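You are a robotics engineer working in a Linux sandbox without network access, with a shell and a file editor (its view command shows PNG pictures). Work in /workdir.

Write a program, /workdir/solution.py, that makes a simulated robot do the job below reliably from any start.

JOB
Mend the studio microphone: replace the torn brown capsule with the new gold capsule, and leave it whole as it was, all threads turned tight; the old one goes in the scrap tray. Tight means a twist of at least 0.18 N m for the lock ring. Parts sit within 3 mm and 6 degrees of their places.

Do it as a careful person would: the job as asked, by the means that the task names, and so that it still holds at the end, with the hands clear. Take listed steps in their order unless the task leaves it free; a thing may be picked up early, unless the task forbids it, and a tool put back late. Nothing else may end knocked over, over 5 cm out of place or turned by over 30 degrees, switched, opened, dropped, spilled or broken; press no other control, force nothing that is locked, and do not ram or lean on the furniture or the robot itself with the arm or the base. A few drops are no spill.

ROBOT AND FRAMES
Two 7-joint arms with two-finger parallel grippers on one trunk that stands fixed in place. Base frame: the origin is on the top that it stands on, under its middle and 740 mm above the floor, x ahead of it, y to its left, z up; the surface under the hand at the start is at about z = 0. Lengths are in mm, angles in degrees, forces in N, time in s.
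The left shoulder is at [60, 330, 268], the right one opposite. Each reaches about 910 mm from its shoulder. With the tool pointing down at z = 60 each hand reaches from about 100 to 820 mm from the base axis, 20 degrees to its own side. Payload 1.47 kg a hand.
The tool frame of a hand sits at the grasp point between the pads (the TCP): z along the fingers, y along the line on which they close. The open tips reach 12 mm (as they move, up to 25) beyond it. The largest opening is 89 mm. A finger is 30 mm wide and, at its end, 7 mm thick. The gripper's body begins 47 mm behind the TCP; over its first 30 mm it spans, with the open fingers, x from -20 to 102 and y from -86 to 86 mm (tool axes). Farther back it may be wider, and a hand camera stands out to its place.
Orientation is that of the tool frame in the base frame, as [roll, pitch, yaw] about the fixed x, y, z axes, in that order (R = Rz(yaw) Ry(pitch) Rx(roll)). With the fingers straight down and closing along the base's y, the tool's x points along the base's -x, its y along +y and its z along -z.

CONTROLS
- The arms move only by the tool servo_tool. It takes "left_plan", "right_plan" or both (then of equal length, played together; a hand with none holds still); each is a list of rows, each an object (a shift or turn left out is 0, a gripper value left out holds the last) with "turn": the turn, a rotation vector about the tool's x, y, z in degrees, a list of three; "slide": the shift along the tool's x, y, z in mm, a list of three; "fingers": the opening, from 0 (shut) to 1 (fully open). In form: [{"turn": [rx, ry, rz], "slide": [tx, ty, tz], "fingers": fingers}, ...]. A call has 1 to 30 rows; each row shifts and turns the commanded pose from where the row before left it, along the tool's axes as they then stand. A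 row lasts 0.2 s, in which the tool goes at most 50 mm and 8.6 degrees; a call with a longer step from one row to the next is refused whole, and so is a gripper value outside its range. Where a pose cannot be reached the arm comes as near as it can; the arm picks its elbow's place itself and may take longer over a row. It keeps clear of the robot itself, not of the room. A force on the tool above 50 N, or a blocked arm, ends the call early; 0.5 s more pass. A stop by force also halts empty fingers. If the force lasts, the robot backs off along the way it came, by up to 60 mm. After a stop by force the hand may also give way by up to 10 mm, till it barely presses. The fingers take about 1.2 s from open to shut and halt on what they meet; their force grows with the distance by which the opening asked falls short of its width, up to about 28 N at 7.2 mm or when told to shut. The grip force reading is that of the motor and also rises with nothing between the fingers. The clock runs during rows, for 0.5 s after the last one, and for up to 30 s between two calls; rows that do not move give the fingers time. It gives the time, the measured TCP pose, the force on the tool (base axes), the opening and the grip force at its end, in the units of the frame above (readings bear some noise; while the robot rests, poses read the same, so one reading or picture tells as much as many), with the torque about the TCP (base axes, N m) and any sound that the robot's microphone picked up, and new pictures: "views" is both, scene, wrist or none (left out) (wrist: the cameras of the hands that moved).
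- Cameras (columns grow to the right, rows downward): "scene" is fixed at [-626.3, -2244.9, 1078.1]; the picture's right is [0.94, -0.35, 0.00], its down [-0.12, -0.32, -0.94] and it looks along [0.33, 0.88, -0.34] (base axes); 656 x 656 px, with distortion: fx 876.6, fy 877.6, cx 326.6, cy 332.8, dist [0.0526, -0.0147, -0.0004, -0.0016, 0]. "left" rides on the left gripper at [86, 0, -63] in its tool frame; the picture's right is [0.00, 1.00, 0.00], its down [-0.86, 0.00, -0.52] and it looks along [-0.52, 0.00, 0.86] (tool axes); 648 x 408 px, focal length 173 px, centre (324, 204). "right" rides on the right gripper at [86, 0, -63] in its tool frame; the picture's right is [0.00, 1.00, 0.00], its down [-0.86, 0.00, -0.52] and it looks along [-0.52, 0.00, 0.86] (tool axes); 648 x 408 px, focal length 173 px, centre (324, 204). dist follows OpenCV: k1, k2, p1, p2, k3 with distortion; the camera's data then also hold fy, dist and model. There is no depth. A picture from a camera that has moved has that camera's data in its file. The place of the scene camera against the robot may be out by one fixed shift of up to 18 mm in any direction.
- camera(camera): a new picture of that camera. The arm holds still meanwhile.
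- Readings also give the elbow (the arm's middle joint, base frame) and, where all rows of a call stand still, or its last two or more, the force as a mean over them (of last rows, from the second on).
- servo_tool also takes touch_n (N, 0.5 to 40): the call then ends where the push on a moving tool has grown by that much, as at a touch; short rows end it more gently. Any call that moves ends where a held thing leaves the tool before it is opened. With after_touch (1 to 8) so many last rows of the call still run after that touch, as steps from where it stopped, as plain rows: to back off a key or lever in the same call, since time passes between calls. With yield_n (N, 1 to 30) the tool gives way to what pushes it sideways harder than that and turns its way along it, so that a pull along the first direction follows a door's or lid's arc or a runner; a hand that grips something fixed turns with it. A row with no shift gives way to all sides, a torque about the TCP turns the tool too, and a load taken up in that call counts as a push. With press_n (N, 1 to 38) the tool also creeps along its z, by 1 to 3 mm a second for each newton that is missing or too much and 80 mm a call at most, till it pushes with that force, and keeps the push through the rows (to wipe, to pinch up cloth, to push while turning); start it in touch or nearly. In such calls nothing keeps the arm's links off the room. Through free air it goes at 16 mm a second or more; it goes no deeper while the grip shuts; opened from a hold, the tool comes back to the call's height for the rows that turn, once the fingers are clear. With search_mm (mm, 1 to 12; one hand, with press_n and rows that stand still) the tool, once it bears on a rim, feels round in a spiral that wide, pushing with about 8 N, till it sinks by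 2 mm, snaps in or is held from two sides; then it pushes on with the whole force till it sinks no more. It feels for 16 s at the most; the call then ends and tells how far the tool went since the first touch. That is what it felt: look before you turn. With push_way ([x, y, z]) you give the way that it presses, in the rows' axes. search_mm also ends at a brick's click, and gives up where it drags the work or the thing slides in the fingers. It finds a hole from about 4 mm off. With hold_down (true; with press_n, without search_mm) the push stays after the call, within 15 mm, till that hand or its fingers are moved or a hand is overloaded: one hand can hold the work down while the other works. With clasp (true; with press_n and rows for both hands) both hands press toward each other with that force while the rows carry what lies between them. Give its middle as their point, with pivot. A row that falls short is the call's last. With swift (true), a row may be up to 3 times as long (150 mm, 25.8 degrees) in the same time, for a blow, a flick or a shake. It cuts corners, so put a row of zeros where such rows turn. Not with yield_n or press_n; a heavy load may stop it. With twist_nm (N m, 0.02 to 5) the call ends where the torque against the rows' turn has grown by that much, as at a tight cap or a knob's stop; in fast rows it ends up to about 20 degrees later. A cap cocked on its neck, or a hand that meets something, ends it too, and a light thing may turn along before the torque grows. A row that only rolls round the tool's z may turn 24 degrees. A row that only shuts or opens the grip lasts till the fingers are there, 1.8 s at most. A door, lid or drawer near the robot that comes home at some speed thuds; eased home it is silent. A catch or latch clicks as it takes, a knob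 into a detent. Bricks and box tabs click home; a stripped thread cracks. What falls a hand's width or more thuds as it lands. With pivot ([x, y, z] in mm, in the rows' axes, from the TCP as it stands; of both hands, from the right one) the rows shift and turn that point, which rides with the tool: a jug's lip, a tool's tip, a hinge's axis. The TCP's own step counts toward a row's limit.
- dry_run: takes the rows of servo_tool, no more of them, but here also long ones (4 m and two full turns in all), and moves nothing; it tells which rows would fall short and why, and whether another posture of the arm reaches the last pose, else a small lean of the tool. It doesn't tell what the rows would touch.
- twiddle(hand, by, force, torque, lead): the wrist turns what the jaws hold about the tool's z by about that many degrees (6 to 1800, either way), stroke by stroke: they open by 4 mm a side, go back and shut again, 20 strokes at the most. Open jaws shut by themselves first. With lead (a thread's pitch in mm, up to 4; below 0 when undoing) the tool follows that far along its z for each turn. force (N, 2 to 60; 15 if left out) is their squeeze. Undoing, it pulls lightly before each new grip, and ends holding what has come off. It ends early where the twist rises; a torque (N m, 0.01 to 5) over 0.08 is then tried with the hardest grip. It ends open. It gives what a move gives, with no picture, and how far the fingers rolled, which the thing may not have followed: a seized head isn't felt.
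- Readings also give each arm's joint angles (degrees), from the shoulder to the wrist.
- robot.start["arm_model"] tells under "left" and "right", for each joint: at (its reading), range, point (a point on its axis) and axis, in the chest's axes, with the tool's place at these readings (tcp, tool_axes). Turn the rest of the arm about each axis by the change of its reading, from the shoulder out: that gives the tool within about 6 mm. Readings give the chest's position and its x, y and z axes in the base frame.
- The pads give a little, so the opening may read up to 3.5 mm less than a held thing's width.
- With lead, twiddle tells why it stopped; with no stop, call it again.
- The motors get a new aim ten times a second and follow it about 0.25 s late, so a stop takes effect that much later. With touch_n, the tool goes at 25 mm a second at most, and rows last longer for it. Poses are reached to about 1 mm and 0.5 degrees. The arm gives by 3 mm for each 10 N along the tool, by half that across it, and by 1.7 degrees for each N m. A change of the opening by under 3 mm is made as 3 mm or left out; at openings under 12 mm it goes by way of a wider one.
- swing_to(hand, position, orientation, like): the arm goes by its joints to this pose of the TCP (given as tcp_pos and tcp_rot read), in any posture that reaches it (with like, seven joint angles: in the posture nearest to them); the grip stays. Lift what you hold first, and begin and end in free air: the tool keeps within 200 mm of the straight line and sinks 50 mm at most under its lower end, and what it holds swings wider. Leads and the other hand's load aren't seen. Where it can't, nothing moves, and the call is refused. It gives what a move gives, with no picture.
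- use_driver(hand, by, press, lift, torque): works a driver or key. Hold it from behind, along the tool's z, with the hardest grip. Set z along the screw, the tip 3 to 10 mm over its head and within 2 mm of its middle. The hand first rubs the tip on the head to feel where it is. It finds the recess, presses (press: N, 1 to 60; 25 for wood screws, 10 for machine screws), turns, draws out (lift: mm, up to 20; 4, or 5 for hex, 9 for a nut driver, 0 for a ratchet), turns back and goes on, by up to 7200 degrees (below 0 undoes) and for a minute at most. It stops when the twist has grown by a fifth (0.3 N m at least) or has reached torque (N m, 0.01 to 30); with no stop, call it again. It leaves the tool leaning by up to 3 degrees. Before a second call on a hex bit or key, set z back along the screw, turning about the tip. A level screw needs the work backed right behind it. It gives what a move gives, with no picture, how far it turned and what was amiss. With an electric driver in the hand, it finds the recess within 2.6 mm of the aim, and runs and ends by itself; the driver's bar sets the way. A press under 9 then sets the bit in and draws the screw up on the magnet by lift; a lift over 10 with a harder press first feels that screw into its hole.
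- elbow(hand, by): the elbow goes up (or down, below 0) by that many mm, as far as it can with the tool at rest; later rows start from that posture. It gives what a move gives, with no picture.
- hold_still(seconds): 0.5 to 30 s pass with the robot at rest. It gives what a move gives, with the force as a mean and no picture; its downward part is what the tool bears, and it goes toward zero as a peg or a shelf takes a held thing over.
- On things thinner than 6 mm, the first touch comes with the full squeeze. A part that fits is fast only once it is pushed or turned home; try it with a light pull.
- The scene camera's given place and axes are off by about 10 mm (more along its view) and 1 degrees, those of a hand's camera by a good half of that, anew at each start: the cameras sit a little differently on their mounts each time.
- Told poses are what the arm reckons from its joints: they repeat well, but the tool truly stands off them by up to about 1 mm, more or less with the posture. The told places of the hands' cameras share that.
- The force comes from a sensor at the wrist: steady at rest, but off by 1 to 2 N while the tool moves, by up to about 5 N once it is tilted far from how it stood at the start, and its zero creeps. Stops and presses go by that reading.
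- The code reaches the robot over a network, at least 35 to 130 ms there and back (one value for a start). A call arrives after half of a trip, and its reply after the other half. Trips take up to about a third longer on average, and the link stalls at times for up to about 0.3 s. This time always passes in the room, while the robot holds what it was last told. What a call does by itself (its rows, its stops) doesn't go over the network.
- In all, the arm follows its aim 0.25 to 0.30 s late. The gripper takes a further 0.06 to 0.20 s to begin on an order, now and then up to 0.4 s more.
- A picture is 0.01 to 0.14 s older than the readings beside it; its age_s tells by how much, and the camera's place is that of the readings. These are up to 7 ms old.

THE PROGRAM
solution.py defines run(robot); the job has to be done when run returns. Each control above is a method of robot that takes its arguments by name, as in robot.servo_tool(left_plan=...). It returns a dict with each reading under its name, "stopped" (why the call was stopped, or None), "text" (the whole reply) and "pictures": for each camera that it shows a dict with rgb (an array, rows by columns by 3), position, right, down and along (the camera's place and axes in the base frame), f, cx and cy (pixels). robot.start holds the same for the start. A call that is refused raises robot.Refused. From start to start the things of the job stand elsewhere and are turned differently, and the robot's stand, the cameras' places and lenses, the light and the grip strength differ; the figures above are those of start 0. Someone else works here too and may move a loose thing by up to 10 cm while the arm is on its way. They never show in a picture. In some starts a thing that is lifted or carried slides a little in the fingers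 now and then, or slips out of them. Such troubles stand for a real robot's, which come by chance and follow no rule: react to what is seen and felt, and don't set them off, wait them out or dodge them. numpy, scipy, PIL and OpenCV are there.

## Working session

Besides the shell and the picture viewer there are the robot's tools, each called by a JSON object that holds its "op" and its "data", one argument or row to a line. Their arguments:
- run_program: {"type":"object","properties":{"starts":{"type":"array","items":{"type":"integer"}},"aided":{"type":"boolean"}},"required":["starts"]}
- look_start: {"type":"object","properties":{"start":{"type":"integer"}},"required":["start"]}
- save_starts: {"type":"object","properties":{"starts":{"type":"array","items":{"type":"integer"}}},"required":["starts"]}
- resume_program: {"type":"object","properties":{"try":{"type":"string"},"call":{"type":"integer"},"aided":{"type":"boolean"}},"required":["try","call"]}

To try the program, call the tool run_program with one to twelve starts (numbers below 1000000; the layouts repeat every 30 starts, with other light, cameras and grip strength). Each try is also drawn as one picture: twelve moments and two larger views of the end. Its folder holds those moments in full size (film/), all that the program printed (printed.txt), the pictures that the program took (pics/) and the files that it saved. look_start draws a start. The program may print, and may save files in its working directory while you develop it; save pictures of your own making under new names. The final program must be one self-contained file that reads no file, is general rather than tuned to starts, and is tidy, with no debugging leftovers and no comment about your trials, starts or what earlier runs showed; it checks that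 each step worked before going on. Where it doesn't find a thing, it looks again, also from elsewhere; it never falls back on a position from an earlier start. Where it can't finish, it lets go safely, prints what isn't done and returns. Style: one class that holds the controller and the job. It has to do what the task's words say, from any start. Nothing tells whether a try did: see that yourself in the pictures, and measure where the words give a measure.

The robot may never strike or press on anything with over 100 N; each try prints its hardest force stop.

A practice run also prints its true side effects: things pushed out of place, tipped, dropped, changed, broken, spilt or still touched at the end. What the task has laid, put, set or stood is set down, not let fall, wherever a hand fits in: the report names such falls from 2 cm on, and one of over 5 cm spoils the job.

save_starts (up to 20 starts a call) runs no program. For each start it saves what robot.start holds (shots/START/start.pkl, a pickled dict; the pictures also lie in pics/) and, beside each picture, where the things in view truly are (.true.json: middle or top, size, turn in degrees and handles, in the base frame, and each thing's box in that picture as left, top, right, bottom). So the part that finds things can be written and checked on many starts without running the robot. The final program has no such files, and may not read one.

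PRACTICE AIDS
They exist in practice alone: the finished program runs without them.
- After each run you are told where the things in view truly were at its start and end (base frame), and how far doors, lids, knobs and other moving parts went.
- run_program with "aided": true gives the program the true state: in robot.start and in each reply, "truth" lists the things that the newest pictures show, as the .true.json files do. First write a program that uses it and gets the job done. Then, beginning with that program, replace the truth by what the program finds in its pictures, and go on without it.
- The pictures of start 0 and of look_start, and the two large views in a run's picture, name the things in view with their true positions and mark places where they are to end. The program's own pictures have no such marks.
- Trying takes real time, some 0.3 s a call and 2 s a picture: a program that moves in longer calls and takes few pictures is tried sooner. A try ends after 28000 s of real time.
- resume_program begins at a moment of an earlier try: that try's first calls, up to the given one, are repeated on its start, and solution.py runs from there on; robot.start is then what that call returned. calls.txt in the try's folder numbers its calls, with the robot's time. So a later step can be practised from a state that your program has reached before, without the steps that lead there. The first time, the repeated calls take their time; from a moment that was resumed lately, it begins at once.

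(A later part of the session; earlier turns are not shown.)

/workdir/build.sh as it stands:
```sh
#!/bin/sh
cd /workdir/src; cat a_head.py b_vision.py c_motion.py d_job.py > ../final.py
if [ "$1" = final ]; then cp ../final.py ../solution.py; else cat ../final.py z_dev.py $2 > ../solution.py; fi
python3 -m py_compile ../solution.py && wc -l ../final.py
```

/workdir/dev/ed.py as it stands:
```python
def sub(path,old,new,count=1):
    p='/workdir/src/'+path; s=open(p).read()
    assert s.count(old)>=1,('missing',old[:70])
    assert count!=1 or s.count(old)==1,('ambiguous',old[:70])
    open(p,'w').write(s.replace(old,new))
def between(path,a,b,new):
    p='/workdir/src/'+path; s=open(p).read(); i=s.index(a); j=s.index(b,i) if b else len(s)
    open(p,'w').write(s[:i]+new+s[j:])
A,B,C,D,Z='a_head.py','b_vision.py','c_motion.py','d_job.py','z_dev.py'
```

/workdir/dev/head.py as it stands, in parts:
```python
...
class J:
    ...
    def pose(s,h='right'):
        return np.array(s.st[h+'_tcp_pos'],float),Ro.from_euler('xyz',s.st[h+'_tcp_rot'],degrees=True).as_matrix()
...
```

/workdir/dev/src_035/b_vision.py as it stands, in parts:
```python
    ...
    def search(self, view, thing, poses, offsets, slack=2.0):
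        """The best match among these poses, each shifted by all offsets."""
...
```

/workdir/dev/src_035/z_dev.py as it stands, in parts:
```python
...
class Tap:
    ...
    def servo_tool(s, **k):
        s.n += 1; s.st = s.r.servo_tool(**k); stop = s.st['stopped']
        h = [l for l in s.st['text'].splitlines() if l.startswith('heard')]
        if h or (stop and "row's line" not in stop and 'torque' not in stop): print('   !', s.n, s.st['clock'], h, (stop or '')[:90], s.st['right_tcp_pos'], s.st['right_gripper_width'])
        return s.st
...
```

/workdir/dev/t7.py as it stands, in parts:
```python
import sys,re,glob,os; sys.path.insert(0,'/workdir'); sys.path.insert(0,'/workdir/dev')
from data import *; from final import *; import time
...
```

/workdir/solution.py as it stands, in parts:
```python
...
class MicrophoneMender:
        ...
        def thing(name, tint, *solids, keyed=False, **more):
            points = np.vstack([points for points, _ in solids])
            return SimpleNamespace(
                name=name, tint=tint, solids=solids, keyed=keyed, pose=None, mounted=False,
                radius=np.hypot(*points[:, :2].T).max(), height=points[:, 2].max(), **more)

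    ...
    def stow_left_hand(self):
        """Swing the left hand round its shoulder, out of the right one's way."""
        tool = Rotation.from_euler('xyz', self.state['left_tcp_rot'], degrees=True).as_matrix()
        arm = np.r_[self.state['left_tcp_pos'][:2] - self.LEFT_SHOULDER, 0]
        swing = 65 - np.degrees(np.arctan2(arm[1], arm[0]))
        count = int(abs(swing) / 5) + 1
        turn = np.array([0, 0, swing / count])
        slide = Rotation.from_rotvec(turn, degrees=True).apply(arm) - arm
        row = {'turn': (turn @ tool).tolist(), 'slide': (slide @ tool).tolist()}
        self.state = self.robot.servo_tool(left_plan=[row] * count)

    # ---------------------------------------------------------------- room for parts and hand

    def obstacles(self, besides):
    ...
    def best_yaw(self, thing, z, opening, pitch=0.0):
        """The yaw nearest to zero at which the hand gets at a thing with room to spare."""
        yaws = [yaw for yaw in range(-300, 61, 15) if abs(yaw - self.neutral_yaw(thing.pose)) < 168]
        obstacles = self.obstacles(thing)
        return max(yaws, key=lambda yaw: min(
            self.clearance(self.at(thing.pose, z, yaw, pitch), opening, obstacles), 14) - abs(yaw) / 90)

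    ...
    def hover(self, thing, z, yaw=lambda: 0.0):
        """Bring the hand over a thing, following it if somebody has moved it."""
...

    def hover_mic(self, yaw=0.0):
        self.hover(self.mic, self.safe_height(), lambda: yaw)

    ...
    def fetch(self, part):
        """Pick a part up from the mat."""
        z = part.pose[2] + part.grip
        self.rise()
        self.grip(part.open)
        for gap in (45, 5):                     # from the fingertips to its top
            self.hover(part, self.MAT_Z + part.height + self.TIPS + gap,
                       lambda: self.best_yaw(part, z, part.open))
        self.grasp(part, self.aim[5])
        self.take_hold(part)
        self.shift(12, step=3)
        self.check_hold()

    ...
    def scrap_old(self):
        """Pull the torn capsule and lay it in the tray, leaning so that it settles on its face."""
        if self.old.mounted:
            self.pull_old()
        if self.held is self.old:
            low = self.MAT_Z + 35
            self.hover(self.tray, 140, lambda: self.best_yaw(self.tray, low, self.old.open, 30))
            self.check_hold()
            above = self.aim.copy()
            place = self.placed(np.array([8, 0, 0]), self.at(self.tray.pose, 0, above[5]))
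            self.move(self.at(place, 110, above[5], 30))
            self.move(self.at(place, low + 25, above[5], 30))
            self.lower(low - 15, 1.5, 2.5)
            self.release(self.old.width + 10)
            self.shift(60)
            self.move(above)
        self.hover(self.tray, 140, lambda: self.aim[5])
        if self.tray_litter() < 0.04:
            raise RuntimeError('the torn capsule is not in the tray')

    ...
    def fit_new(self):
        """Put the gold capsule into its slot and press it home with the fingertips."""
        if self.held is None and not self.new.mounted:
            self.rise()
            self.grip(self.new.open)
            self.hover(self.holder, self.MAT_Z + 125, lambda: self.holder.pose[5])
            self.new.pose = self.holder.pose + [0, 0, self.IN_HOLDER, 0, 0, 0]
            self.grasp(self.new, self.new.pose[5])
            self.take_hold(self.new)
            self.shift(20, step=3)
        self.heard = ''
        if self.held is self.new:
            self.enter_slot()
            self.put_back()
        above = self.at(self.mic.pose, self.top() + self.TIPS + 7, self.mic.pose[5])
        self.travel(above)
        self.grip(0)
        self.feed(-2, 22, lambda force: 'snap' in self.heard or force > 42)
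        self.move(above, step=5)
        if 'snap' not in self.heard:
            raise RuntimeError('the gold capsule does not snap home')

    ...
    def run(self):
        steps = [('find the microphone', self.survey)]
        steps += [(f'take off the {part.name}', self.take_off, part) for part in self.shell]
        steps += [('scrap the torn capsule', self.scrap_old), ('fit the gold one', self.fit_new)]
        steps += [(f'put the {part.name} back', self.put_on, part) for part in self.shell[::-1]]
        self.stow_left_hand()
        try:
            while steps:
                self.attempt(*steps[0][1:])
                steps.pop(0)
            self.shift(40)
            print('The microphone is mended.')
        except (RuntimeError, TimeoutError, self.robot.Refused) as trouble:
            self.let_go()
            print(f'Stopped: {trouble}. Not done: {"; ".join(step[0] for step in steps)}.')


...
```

{"op": "run_program", "data": {
  "starts": [0,1,2,3,4,5,6,7],
  "aided": true
}}

```text
start 0: the program ran to its end; ended at 193 s after 111 calls; force stops 0; side effects: none; picture: runs/036_start0/film.png
truly, at the start (base frame, mm): windscreen middle [305.0, 80.0, 199.0], turned -90.0 degrees; new gold capsule middle [325.0, 210.0, 44.0], turned -90.0 degrees; lock ring middle [305.0, 80.0, 151.0], turned -90.0 degrees; mic scrap top [380.0, -110.0, 16.0], turned -90.0 degrees; microphone leaflet middle [571.0, 282.0, 133.0], turned -88.0 degrees; studio microphone middle [305.0, 80.0, 90.0], turned -90.0 degrees; scrap tray middle [380.0, -110.0, 23.0], turned -90.0 degrees; microphone board middle [305.0, 80.0, 16.0], turned -90.0 degrees
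truly, at the end (base frame, mm): inner screen middle [304.0, 80.0, 180.0], turned -93.0 degrees; head basket middle [373.0, 219.0, 38.0], turned 99.0 degrees; windscreen middle [204.0, 20.0, 49.0], turned -90.0 degrees; new gold capsule middle [325.0, 210.0, 44.0], turned -90.0 degrees; lock ring middle [363.0, 216.0, 40.0], turned -59.0 degrees; mic scrap top [380.0, -110.0, 16.0], turned -90.0 degrees; studio microphone middle [305.0, 80.0, 90.0], turned -90.0 degrees; microphone board middle [305.0, 80.0, 16.0], turned -90.0 degrees; scrap tray middle [380.0, -110.0, 23.0], turned -90.0 degrees; microphone leaflet middle [571.0, 282.0, 133.0], turned -88.0 degrees
frac 0.20 way [100.  80.] [('inner screen', [304.0, 80.0, 180.0], 0), ('head basket', [373.0, 219.0, 38.0], 86), ('lock ring', [363.0, 216.0, 40.0], 90)]

start 1: the program ran to its end; ended at 234 s after 142 calls; force stops 0; side effects: none; picture: runs/036_start1/film.png
truly, at the start (base frame, mm): windscreen middle [305.0, 80.0, 199.0], turned -90.0 degrees; new gold capsule middle [325.0, 210.0, 44.0], turned -90.0 degrees; lock ring middle [305.0, 80.0, 151.0], turned -90.0 degrees; mic scrap top [380.0, -110.0, 16.0], turned -90.0 degrees; studio microphone middle [305.0, 80.0, 90.0], turned -90.0 degrees; scrap tray middle [380.0, -110.0, 23.0], turned -90.0 degrees; microphone leaflet middle [583.0, 242.0, 133.0], turned -92.0 degrees
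truly, at the end (base frame, mm): inner screen middle [306.0, 79.0, 180.0], turned -90.0 degrees; head basket middle [137.0, 10.0, 29.0], turned -14.0 degrees; windscreen middle [204.0, 159.0, 49.0], turned -88.0 degrees; new gold capsule middle [325.0, 210.0, 44.0], turned -90.0 degrees; lock ring middle [132.0, 18.0, 28.0], turned 39.0 degrees; mic scrap top [380.0, -110.0, 16.0], turned -90.0 degrees; studio microphone middle [305.0, 79.0, 90.0], turned -90.0 degrees; microphone board middle [305.0, 80.0, 16.0], turned -90.0 degrees; scrap tray middle [380.0, -110.0, 23.0], turned -90.0 degrees; microphone leaflet middle [583.0, 242.0, 133.0], turned -92.0 degrees
Trying again: the windscreen does not come off by itself
frac 0.68 way [-101.  -59.] [('inner screen', [306.0, 79.0, 180.0], 0), ('head basket', [137.0, 10.0, 29.0], 106), ('lock ring', [132.0, 18.0, 28.0], 122)]

start 2: the program ran to its end; ended at 197 s after 112 calls; force stops 0; side effects: none; picture: runs/036_start2/film.png
truly, at the start (base frame, mm): windscreen middle [305.0, 80.0, 199.0], turned -90.0 degrees; new gold capsule middle [325.0, 210.0, 44.0], turned -90.0 degrees; lock ring middle [305.0, 80.0, 151.0], turned -90.0 degrees; mic scrap top [380.0, -110.0, 16.0], turned -90.0 degrees; studio microphone middle [305.0, 80.0, 90.0], turned -90.0 degrees; scrap tray middle [380.0, -110.0, 23.0], turned -90.0 degrees; microphone leaflet middle [564.0, 296.0, 133.0], turned -91.0 degrees
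truly, at the end (base frame, mm): inner screen middle [305.0, 80.0, 180.0], turned -90.0 degrees; head basket middle [151.0, 100.0, 31.0], turned -64.0 degrees; windscreen middle [205.0, 0.0, 49.0], turned -89.0 degrees; new gold capsule middle [325.0, 210.0, 44.0], turned -90.0 degrees; lock ring middle [169.0, 111.0, 40.0], turned 6.0 degrees; mic scrap top [380.0, -110.0, 16.0], turned -90.0 degrees; studio microphone middle [305.0, 80.0, 90.0], turned -90.0 degrees; microphone board middle [305.0, 80.0, 16.0], turned -90.0 degrees; scrap tray middle [380.0, -110.0, 23.0], turned -90.0 degrees; microphone leaflet middle [564.0, 296.0, 133.0], turned -91.0 degrees
frac 0.82 way [-100.   60.] [('inner screen', [305.0, 80.0, 180.0], 0), ('head basket', [151.0, 100.0, 31.0], 113), ('lock ring', [169.0, 111.0, 40.0], 120)]

start 3: the program ran to its end; ended at 206 s after 115 calls; force stops 0; side effects: none; picture: runs/036_start3/film.png
truly, at the start (base frame, mm): head basket middle [305.0, 80.0, 185.0], turned -90.0 degrees; windscreen middle [305.0, 80.0, 199.0], turned -90.0 degrees; new gold capsule middle [325.0, 210.0, 44.0], turned -90.0 degrees; lock ring middle [305.0, 80.0, 151.0], turned -90.0 degrees; mic scrap top [380.0, -110.0, 16.0], turned -90.0 degrees; studio microphone middle [305.0, 80.0, 90.0], turned -90.0 degrees; microphone leaflet middle [578.0, 266.0, 133.0], turned -87.0 degrees; scrap tray middle [380.0, -110.0, 23.0], turned -90.0 degrees; microphone board middle [305.0, 80.0, 16.0], turned -90.0 degrees
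truly, at the end (base frame, mm): inner screen middle [305.0, 80.0, 180.0], turned -92.0 degrees; head basket middle [119.0, -6.0, 33.0], turned -85.0 degrees; windscreen middle [205.0, 161.0, 49.0], turned -90.0 degrees; new gold capsule middle [325.0, 210.0, 44.0], turned -90.0 degrees; lock ring middle [119.0, -5.0, 8.0], turned -176.0 degrees; mic scrap top [380.0, -110.0, 16.0], turned -90.0 degrees; studio microphone middle [305.0, 80.0, 90.0], turned -90.0 degrees; microphone board middle [305.0, 80.0, 16.0], turned -90.0 degrees; scrap tray middle [380.0, -110.0, 23.0], turned -90.0 degrees; microphone leaflet middle [578.0, 266.0, 133.0], turned -87.0 degrees
frac 0.19 way [-100.  -60.] [('inner screen', [305.0, 80.0, 180.0], 0), ('head basket', [119.0, -6.0, 33.0], 0), ('lock ring', [119.0, -5.0, 8.0], 0)]

start 4: the program ran to its end; ended at 201 s after 114 calls; force stops 0; side effects: none; picture: runs/036_start4/film.png
truly, at the start (base frame, mm): windscreen middle [305.0, 80.0, 199.0], turned -90.0 degrees; new gold capsule middle [325.0, 210.0, 44.0], turned -90.0 degrees; lock ring middle [305.0, 80.0, 151.0], turned -90.0 degrees; mic scrap top [380.0, -110.0, 16.0], turned -90.0 degrees; studio microphone middle [305.0, 80.0, 90.0], turned -90.0 degrees; scrap tray middle [380.0, -110.0, 23.0], turned -90.0 degrees; microphone leaflet middle [564.0, 263.0, 133.0], turned -90.0 degrees; microphone board middle [305.0, 80.0, 16.0], turned -90.0 degrees
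truly, at the end (base frame, mm): inner screen middle [306.0, 80.0, 180.0], turned -94.0 degrees; head basket middle [131.0, 160.0, 33.0], turned -91.0 degrees; windscreen middle [204.0, 0.0, 49.0], turned -92.0 degrees; new gold capsule middle [325.0, 210.0, 44.0], turned -90.0 degrees; lock ring middle [132.0, 160.0, 8.0], turned 174.0 degrees; mic scrap top [380.0, -110.0, 16.0], turned -90.0 degrees; studio microphone middle [305.0, 80.0, 90.0], turned -90.0 degrees; microphone board middle [305.0, 80.0, 16.0], turned -90.0 degrees; scrap tray middle [380.0, -110.0, 23.0], turned -90.0 degrees; microphone leaflet middle [564.0, 263.0, 133.0], turned -90.0 degrees
frac 0.40 way [-100.   60.] [('inner screen', [306.0, 80.0, 180.0], 0), ('head basket', [131.0, 160.0, 33.0], 0), ('lock ring', [132.0, 160.0, 8.0], 0)]

start 5: the program ran to its end; ended at 207 s after 113 calls; force stops 0; side effects: none; picture: runs/036_start5/film.png
truly, at the start (base frame, mm): windscreen middle [305.0, 180.0, 199.0], turned -90.0 degrees; new gold capsule middle [325.0, 310.0, 44.0], turned -90.0 degrees; lock ring middle [305.0, 180.0, 151.0], turned -90.0 degrees; mic scrap top [380.0, -10.0, 16.0], turned -90.0 degrees; microphone leaflet middle [574.0, 371.0, 133.0], turned -89.0 degrees; studio microphone middle [305.0, 180.0, 90.0], turned -90.0 degrees; scrap tray middle [380.0, -10.0, 23.0], turned -90.0 degrees
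truly, at the end (base frame, mm): inner screen middle [305.0, 180.0, 180.0], turned -90.0 degrees; head basket middle [288.0, 92.0, 45.0], turned -90.0 degrees; windscreen middle [205.0, 100.0, 49.0], turned -89.0 degrees; new gold capsule middle [325.0, 310.0, 44.0], turned -90.0 degrees; lock ring middle [288.0, 92.0, 20.0], turned -180.0 degrees; mic scrap top [380.0, -10.0, 16.0], turned -90.0 degrees; studio microphone middle [305.0, 180.0, 90.0], turned -90.0 degrees; microphone board middle [305.0, 180.0, 16.0], turned -90.0 degrees; scrap tray middle [380.0, -10.0, 23.0], turned -90.0 degrees; microphone leaflet middle [574.0, 371.0, 133.0], turned -89.0 degrees
frac 0.44 way [ -41. -220.] [('inner screen', [305.0, 180.0, 180.0], 0), ('head basket', [288.0, 92.0, 45.0], 0), ('lock ring', [288.0, 92.0, 20.0], 0)]

start 6: the program ran to its end; ended at 197 s after 114 calls; force stops 0; side effects: none; picture: runs/036_start6/film.png
truly, at the start (base frame, mm): windscreen middle [305.0, 80.0, 199.0], turned -90.0 degrees; new gold capsule middle [325.0, 210.0, 44.0], turned -90.0 degrees; lock ring middle [305.0, 80.0, 151.0], turned -90.0 degrees; mic scrap top [380.0, -110.0, 16.0], turned -90.0 degrees; microphone leaflet middle [575.0, 262.0, 133.0], turned -91.0 degrees; studio microphone middle [305.0, 80.0, 90.0], turned -90.0 degrees; scrap tray middle [380.0, -110.0, 23.0], turned -90.0 degrees; microphone board middle [305.0, 80.0, 16.0], turned -90.0 degrees
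truly, at the end (base frame, mm): inner screen middle [305.0, 80.0, 180.0], turned -90.0 degrees; head basket middle [248.0, 112.0, 45.0], turned -111.0 degrees; windscreen middle [204.0, 0.0, 49.0], turned -90.0 degrees; new gold capsule middle [325.0, 210.0, 44.0], turned -90.0 degrees; lock ring middle [258.0, 107.0, 54.0], turned -13.0 degrees; mic scrap top [380.0, -110.0, 16.0], turned -90.0 degrees; studio microphone middle [305.0, 80.0, 90.0], turned -90.0 degrees; microphone board middle [305.0, 80.0, 16.0], turned -90.0 degrees; scrap tray middle [380.0, -110.0, 23.0], turned -90.0 degrees; microphone leaflet middle [575.0, 262.0, 133.0], turned -91.0 degrees
frac 0.55 way [-100.   60.] [('inner screen', [305.0, 80.0, 180.0], 0), ('head basket', [248.0, 112.0, 45.0], 120), ('lock ring', [258.0, 107.0, 54.0], 136)]

start 7: the program ran to its end; ended at 204 s after 115 calls; force stops 0; side effects: none; picture: runs/036_start7/film.png
truly, at the start (base frame, mm): head basket middle [305.0, 80.0, 185.0], turned -90.0 degrees; windscreen middle [305.0, 80.0, 199.0], turned -90.0 degrees; new gold capsule middle [325.0, 210.0, 44.0], turned -90.0 degrees; lock ring middle [305.0, 80.0, 151.0], turned -90.0 degrees; mic scrap top [380.0, -110.0, 16.0], turned -90.0 degrees; studio microphone middle [305.0, 80.0, 90.0], turned -90.0 degrees; microphone leaflet middle [573.0, 226.0, 133.0], turned -88.0 degrees; microphone board middle [305.0, 80.0, 16.0], turned -90.0 degrees; scrap tray middle [380.0, -110.0, 23.0], turned -90.0 degrees
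truly, at the end (base frame, mm): inner screen middle [305.0, 80.0, 180.0], turned -90.0 degrees; head basket middle [193.0, 111.0, 37.0], turned 144.0 degrees; windscreen middle [197.0, 182.0, 49.0], turned -106.0 degrees; new gold capsule middle [325.0, 210.0, 44.0], turned -90.0 degrees; lock ring middle [207.0, 129.0, 40.0], turned -50.0 degrees; mic scrap top [380.0, -110.0, 16.0], turned -90.0 degrees; studio microphone middle [305.0, 80.0, 90.0], turned -90.0 degrees; microphone board middle [305.0, 80.0, 16.0], turned -90.0 degrees; scrap tray middle [380.0, -110.0, 23.0], turned -90.0 degrees; microphone leaflet middle [573.0, 226.0, 133.0], turned -88.0 degrees
frac 0.42 way [-100.  -60.] [('inner screen', [305.0, 80.0, 180.0], 0), ('head basket', [193.0, 111.0, 37.0], 98), ('lock ring', [207.0, 129.0, 40.0], 93)]
```

```bash
cd /workdir; ./build.sh; for d in runs/035_*; do python3 - $d <<'E'
import sys,re
L=open(sys.argv[1]+'/log.txt').read().splitlines()
last={}
for i,l in enumerate(L):
    m=re.search(r'spot (.*) (near|wide) (None|\[(.*)\])',l)
    if m and m[4]:
        p=[float(x) for x in m[4].split()][:2]
        if m[1] in last and m[1]!='microphone' and abs(p[0]-last[m[1]][0])+abs(p[1]-last[m[1]][1])>5 and i>12:
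            print(sys.argv[1], last[m[1]]); print('\n'.join('    '+x[:110] for x in L[i-2:i+4]))
        last[m[1]]=p
E
done; grep -h -A1 "STEP put_on" runs/03[124]*/log.txt | head -0; for r in 031_start52 ; do :; done; grep -l "jaws missed" runs/03[1245]*/log.txt
```

```text
1036 ../final.py
runs/035_start24001 [298.0, 13.1]
    20 c17 s8 spot empty holder wide [384.6 279.3  89.8] q0.96 
    20 c17 s8 spot empty holder wide [298.   13.1  46.2] q0.47 
    20 c17 s8 spot empty holder wide [385.  279.4   0.3] q1.00 
    20 c17 s8 cam [-4.5  3.4  7.6 -0.1 -0.1  0.1] mat [305.   80.2  12.    0.    0.    0. ] microphone [305.   80.
    20 c17 s8 STEP take_off windscreen
    48 c20 s9 spot microphone near [304.9  80.7   0.2] q0.99 
runs/035_start24405 [296.4, -88.3]
    20 c17 s8 spot empty holder wide [385.3 179.8  -1.7] q0.96 
    20 c17 s8 spot empty holder wide [296.4 -88.3  46.9] q0.52 
    20 c17 s8 spot empty holder wide [385.4 179.8  -0.3] q0.95 
    20 c17 s8 cam [ 4.3  5.8 -1.4 -0.3 -0.   0.6] mat [305.5 -19.6  12.    0.    0.   -0.1] microphone [305.6 -19.
    20 c17 s8 STEP take_off windscreen
    48 c20 s9 spot microphone near [305.6 -19.4   0.4] q1.00 
runs/035_start24910 [283.4, -28.3]
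    19 c17 s8 spot empty holder wide [384.7 229.3 -89.9] q0.95 
    19 c17 s8 spot empty holder wide [283.4 -28.3  42.5] q0.51 
    19 c17 s8 spot empty holder wide [384.2 230.2   0.2] q1.00 
    19 c17 s8 cam [ 1.8  4.4  0.3  0.5 -0.3  0. ] mat [305.1  31.   12.    0.    0.    0. ] microphone [305.   30.
    19 c17 s8 STEP take_off windscreen
    48 c20 s9 spot microphone near [304.9  30.5   0.3] q0.95 
runs/035_start25112 [306.8, 13.0]
    19 c17 s8 spot empty holder wide [385.5 278.   -1.3] q0.96 
    19 c17 s8 spot empty holder wide [306.8  13.   44.3] q0.50 
    19 c17 s8 spot empty holder wide [384.8 279.5  -0.6] q0.94 
    19 c17 s8 cam [ 8.3  5.5 -6.8 -0.2 -0.2  0.3] mat [305.   79.5  12.    0.    0.   -0.1] microphone [305.   79.
    19 c17 s8 STEP take_off windscreen
    48 c20 s9 spot microphone near [305.2  79.3   0.3] q0.99 
runs/031_start52/log.txt
runs/032_start101/log.txt
runs/034_start19044/log.txt
```

```bash
cd /workdir; grep -h "Trying" runs/03[1245]*/log.txt | sort | uniq -c; sed -n '/STEP take_off windscreen/,/STEP take_off head/p' runs/032_start101/log.txt | cut -c1-150 | head -50; grep -n -A3 -B12 "Trying" runs/032_start101/log.txt | tail -45 | cut -c1-150
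```

```text
      3 Trying again: a pose is out of reach
      3 Trying again: the head basket has slipped out
      4 Trying again: the inner screen keeps moving
      2 Trying again: the jaws missed the inner screen
      1 Trying again: the jaws missed the windscreen
      2 Trying again: the windscreen does not come off by itself
      1 Trying again: the windscreen stands 39 mm too high
19 c17 s8 STEP take_off windscreen
38 c20 s9 spot microphone near [304.6  79.6  -0.3] q0.99 
45 c23 s9 lower 192.0 False [304.   79.3 193.2]
49 c28 s9 grip 56.3 56.0 Mz 0.00 undone 0 [305.2  79.3 193.6   0. ]
Trying again: the windscreen does not come off by itself
68 c38 s10 spot microphone near [304.6  79.1  -0.3] q0.99 
74 c41 s10 lower 192.0 False [304.2  79.3 190.8]
   ! 46 79.4 [] stopped in row 1 (right hand): the held thing left the tool; the commanded pose is now the [305.2, 78.6, 190.7] 58.8
79 c46 s10 grip 56.3 58.8 Mz 0.00 undone 0 [305.2  78.6 190.7  -0.1]
Trying again: the windscreen does not come off by itself
92 c56 s11 spot microphone near [304.6  79.1  -0.3] q0.99 
98 c59 s11 lower 192.0 False [304.6  79.2 190.9]
100 c61 s11 grip 56.3 56.0 Mz 0.01 undone 0 [304.7  79.3 191.2   0. ]
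   ! 62 100.6 [] stopped in row 3 (right hand): the held thing left the tool; the commanded pose is now the [304.7, 79.2, 191.0] 65.2
Trying again: the jaws missed the windscreen
107 c67 s12 spot microphone near [304.6  79.4  -0.3] q0.99 
107 c68 s13 height windscreen err -1.5 q0.79  tcp [304.8  79.5 258.1]
109 c71 s14 spot microphone near [304.5  79.3  -0.3] q0.99 
118 c77 s14 lower 192.0 False [304.6  79.7 191.4]
   ! 79 120.4 [] stopped in row 1 (right hand): the held thing left the tool; the commanded pose is now the [304.7, 79.2, 191.2] 60.8
120 c79 s14 grip 56.3 60.8 Mz 0.00 undone 0 [304.7  79.2 191.2   0. ]
126 c82 s15 height windscreen err -1.4 q0.82  tcp [304.3  79.2 272.7]
126 c82 s15 place [-100.4   79.8]
   ! 87 134.2 [] stopped in row 15 (right hand): the held thing left the tool; the commanded pose is now th [205.0, 159.1, 42.1] 56.8
134 c88 s16 height windscreen err 1.2 q0.77  tcp [205.  159.1  42.1]
138 c91 s16 lower 40.0 False [205.2 159.8  39.8]
140 c94 s17 spot windscreen near [205.9 159.5   0. ] q0.76 
140 c94 s17 STEP take_off head basket
5-19 c17 s8 spot scrap tray wide [ 379.2 -109.7   -0.2] q0.93 
6-19 c17 s8 spot gold capsule in its holder wide [325.  208.6   0.6] q0.85 
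7-19 c17 s8 spot gold capsule in its holder wide [324.7 209.7  -1.1] q0.97 
8-19 c17 s8 spot gold capsule in its holder wide None 
9-19 c17 s8 spot empty holder wide [385.  277.5  89. ] q0.95 
10-19 c17 s8 spot empty holder wide [384.9 279.  -89.8] q0.96 
11-19 c17 s8 spot empty holder wide None 
12-19 c17 s8 cam [-7.4 -0.1  5.7 -0.2  0.2 -0.2] mat [304.7  79.2  12.    0.    0.   -0. ] microphone [304.7  79.3  12.    0.    0.   -0.3] scrap tray
13-19 c17 s8 STEP take_off windscreen
14-38 c20 s9 spot microphone near [304.6  79.6  -0.3] q0.99 
15-45 c23 s9 lower 192.0 False [304.   79.3 193.2]
16-49 c28 s9 grip 56.3 56.0 Mz 0.00 undone 0 [305.2  79.3 193.6   0. ]
17:Trying again: the windscreen does not come off by itself
18-68 c38 s10 spot microphone near [304.6  79.1  -0.3] q0.99 
19-74 c41 s10 lower 192.0 False [304.2  79.3 190.8]
20-   ! 46 79.4 [] stopped in row 1 (right hand): the held thing left the tool; the commanded pose is now the [305.2, 78.6, 190.7] 58.8
21-79 c46 s10 grip 56.3 58.8 Mz 0.00 undone 0 [305.2  78.6 190.7  -0.1]
22:Trying again: the windscreen does not come off by itself
23-92 c56 s11 spot microphone near [304.6  79.1  -0.3] q0.99 
24-98 c59 s11 lower 192.0 False [304.6  79.2 190.9]
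25-100 c61 s11 grip 56.3 56.0 Mz 0.01 undone 0 [304.7  79.3 191.2   0. ]
26-   ! 62 100.6 [] stopped in row 3 (right hand): the held thing left the tool; the commanded pose is now the [304.7, 79.2, 191.0] 65.2
27:Trying again: the jaws missed the windscreen
28-107 c67 s12 spot microphone near [304.6  79.4  -0.3] q0.99 
29-107 c68 s13 height windscreen err -1.5 q0.79  tcp [304.8  79.5 258.1]
30-109 c71 s14 spot microphone near [304.5  79.3  -0.3] q0.99 
```

```bash
cd /workdir; grep -B6 -A6 "slipped" runs/032_start7708/log.txt | cut -c1-170; echo; grep -h "left the tool" runs/03[1245]*/log.txt | awk '{print $NF}' | sort -n | uniq -c | tr '\n' ';'; echo; grep -H -E "^[0-9]+ c[0-9]+ s[0-9]+ lower (56.0|41.0|196.5|181.5) " runs/03[1245]*/log.txt | awk '{gsub(/[\[\]]/," "); print $5, $NF}' | sort -n | awk '{a[$1]=a[$1]" "$2} END{for(k in a) print k":"a[k]}'; grep -h "height gold" runs/03[1245]*/log.txt | awk '{printf "%s ", $8}'
```

```text
379 c260 s30 height inner screen err -1.1 q0.85  tcp [304.9  80.  246.9]
379 c260 s30 STEP put_on head basket
383 c264 s31 spot head basket near [203.8  20.5   0. ] q0.91 
392 c270 s31 lower 58.0 False [203.6  20.7  57.8]
394 c272 s31 grip 0 41.5 Mz -0.01 undone 1080 [203.6  20.8  58.2  -0. ]
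   ! 275 398.6 [] stopped in row 4 (right hand): the held thing left the tool; the commanded pose is now the [203.0, 21.2, 214.6] 15.7
Trying again: the head basket has slipped out
402 c277 s31 grip 14.0 13.9 Mz 0.00 undone 1080 [203.   21.2 214.5   0.2]
405 c280 s32 spot microphone near [304.9  80.5   0. ] q0.96 
405 c281 s33 height head basket err 0.6 q0.19  tcp [304.2  80.7 246.9]
405 c282 s34 spot head basket wide [207.3  23.4  -0. ] q0.94 
411 c286 s35 spot head basket near [206.2  22.5  -0. ] q0.93 
417 c289 s35 lower 58.0 False [206.4  22.4  57.9]

      1 0.0;      1 15.7;      1 19.7;      1 25.2;      2 56.2;      3 56.3;     10 56.4;      2 56.5;      1 56.7;     17 56.8;      3 56.9;      2 57.2;      1 57.6;      1 58.8;      2 60.0;      1 60.1;      1 60.8;      1 62.0;      1 63.1;      1 65.2;      1 66.0;
181.5: 181.6 181.9 181.9 182. 182.1 182.2 182.3 182.4 182.5 182.6 182.7 182.7 182.7 182.8 182.8 182.8 182.9 182.9 183. 183. 183. 183. 183. 183. 183.1 183.1 183.1 183.1 183.1 183.2 183.3 183.3 183.3 183.4 183.4 183.4 183.5 183.6 183.6 183.7 183.7 183.8 183.9 185.5 185.7 187.6
196.5: 197.2 197.2 197.3 197.3 197.4 197.6 197.7 197.7 197.7 197.8 197.8 197.9 197.9 197.9 198. 198.1 198.1 198.2 198.2 198.3 198.3 198.3 198.3 198.4 198.4 198.4 198.4 198.4 198.4 198.4 198.4 198.4 198.5 198.5 198.6 198.6 198.6 198.7 198.8 198.8 198.8 198.8 198.9 199. 199.1 199.2
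41.0: 42. 42. 42. 42.1 42.3 42.3 42.4 42.4 42.5 42.6 42.6 42.6 42.6 42.7 42.7 42.9 42.9 42.9 42.9 42.9 42.9 43. 43. 43.1 43.1 43.1 43.2 43.2 43.2 43.2 43.3 43.3 43.3 43.3 43.4 43.4 43.4 43.4 43.5 43.5 43.5 43.6 43.6 43.6 43.7 43.7 43.9 44.1
56.0: 57.4 57.4 57.5 57.5 57.6 57.6 57.6 57.7 57.7 57.7 57.8 57.8 57.8 57.9 57.9 57.9 58. 58. 58. 58. 58. 58. 58. 58. 58.1 58.1 58.1 58.1 58.2 58.2 58.2 58.2 58.2 58.2 58.2 58.3 58.3 58.3 58.3 58.3 58.4 58.4 58.4 58.6 59.1 59.7 63.9
-0.1 -0.6 -0.6 -0.8 -2.3 -0.4 -0.1 0.0 0.1 -0.2 0.1 -0.3 -0.5 -0.8 -0.0 -0.8 -0.4 -0.3 -0.0 0.1 -1.5 -1.2 -0.4 -4.0 -0.1 -0.6 -0.9 0.3 -0.3 -0.7 1.8 -1.1 0.3 -0.3 -0.2 -0.3 0.6 -0.8 0.3 0.1 0.4 -0.7 0.5 -0.8 -0.5 -0.5 0.0 
```

```bash
cd /workdir; for d in runs/03[124]_*; do python3 - $d <<'E'
import sys,re
L=open(sys.argv[1]+'/log.txt').read().splitlines()
if '11015' in sys.argv[1] and '032' in sys.argv[1]: sys.exit()
for name in ('inner screen','windscreen','head basket','scrap tray','gold capsule in its holder'):
    P=[]
    for l in L:
        m=re.search(r'^(\d+) .*spot '+name+r' (near|wide) \[(.*)\] q(.*) ',l)
        if m and int(m[1])>40: P.append((int(m[1]),*[float(x) for x in m[3].split()][:2],m[4]))
    if len(P)>1 and max(abs(p[1]-P[0][1])+abs(p[2]-P[0][2]) for p in P)>6: print(sys.argv[1][5:],name,P[:5])
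E
done; grep -B7 "jaws missed" runs/031_start52/log.txt | cut -c1-120
```

```text
031_start52 inner screen [(228, 402.9, 160.2, '0.83'), (336, 403.4, 163.7, '0.82'), (358, 373.7, 221.4, '0.90'), (364, 375.0, 223.2, '0.92')]
031_start53 inner screen [(230, 405.1, 160.4, '0.86'), (346, 395.8, 122.3, '0.75'), (353, 392.0, 106.5, '0.98'), (358, 392.0, 106.3, '0.96')]
031_start59 inner screen [(237, 223.9, 180.2, '0.99'), (353, 237.6, 191.8, '0.91'), (356, 281.6, 232.0, '0.87'), (361, 281.9, 232.5, '0.97')]
032_start101 inner screen [(300, 403.9, 160.6, '0.86'), (414, 400.5, 177.9, '0.79'), (418, 387.5, 220.7, '0.91'), (424, 387.2, 220.2, '0.95')]
032_start5506 windscreen [(69, 204.2, 1.5, '0.86'), (517, 231.8, -43.7, '0.76'), (522, 254.7, -81.1, '0.92'), (526, 254.6, -81.0, '0.85')]
032_start7708 windscreen [(76, 204.8, 160.5, '0.82'), (557, 204.7, 144.3, '0.81'), (561, 202.8, 109.6, '0.87'), (566, 202.7, 109.4, '0.89')]
034_start19044 inner screen [(244, 264.2, -49.0, '0.97'), (450, 263.8, -48.0, '0.93'), (472, 207.9, -3.6, '0.47'), (490, 410.7, -132.5, '0.54'), (500, 416.5, -137.0, '0.49')]
316 c210 s26 grip 0 0.0 Mz 0.00 undone 1080 [303.8  79.5 234.9  -0.4]
   ! 221 329.3 ['heard: snap']  [304.2, 79.5, 226.0] 0.0
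329 c221 s26 feed -2 True 227.5:0.7 227.3:3.7 227.1:6.7 227.1:10.0 226.8:12.5 226.5:14.4 226.0:17.3
331 c222 s26 STEP put_on inner screen
336 c227 s27 spot inner screen near [403.4 163.7   0. ] q0.82 
343 c231 s27 lower 43.0 False [402.8 163.5  43.5]
347 c235 s27 grip 0 0.0 Mz -0.01 undone 1080 [402.9 163.7  43.4   0.1]
Trying again: the jaws missed the inner screen
```

```bash
cd /workdir/dev; cat > /tmp/e2.py <<'E'
import sys; sys.path.insert(0,'/workdir/dev')
from ed import *
sub(D, """        for gap in (45, 5):                     # from the fingertips to its top
            self.hover(part, self.MAT_Z + part.height + self.TIPS + gap,
                       lambda: self.best_yaw(part, z, part.open))
""", """        self.approach(part, self.TIPS + 5, lambda: self.best_yaw(part, z, part.open))
""")
sub(D, """    def hover_mic(self, yaw=0.0):""", """    def approach(self, thing, gap, yaw):
        \"\"\"Come down in two stages, with a look after each, until the TCP is gap over a thing.\"\"\"
        for above in (gap + 40, gap):
            self.hover(thing, self.MAT_Z + thing.height + above, yaw)

    def hover_mic(self, yaw=0.0):""")
sub(D, """            self.hover(self.tray, 140, lambda: self.best_yaw(self.tray, low, self.old.open, 30))
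""", """            self.approach(self.tray, 105, lambda: self.best_yaw(self.tray, low, self.old.open, 30))
""")
sub(D, """            self.hover(self.holder, self.MAT_Z + 125, lambda: self.holder.pose[5])
""", """            self.approach(self.holder, self.TIPS + 15, lambda: self.holder.pose[5])
""")
sub(D, """        steps = [('find the microphone', self.survey)]
""", """        steps = [('stow the left hand', self.stow_left_hand), ('find the microphone', self.survey)]
""")
sub(D, """        self.stow_left_hand()
        try:""", """        try:""")
sub(C, """        self.state = self.robot.servo_tool(left_plan=[row] * count)
""", """        self.state = self.robot.servo_tool(left_plan=[row] * count)
        if self.state['stopped']:
            raise RuntimeError(self.state['stopped'])
""")
E
python3 /tmp/e2.py; cd ..; ./build.sh; python3 -c "import ast;ast.parse(open('solution.py').read())"
```

```text
1040 ../final.py
```

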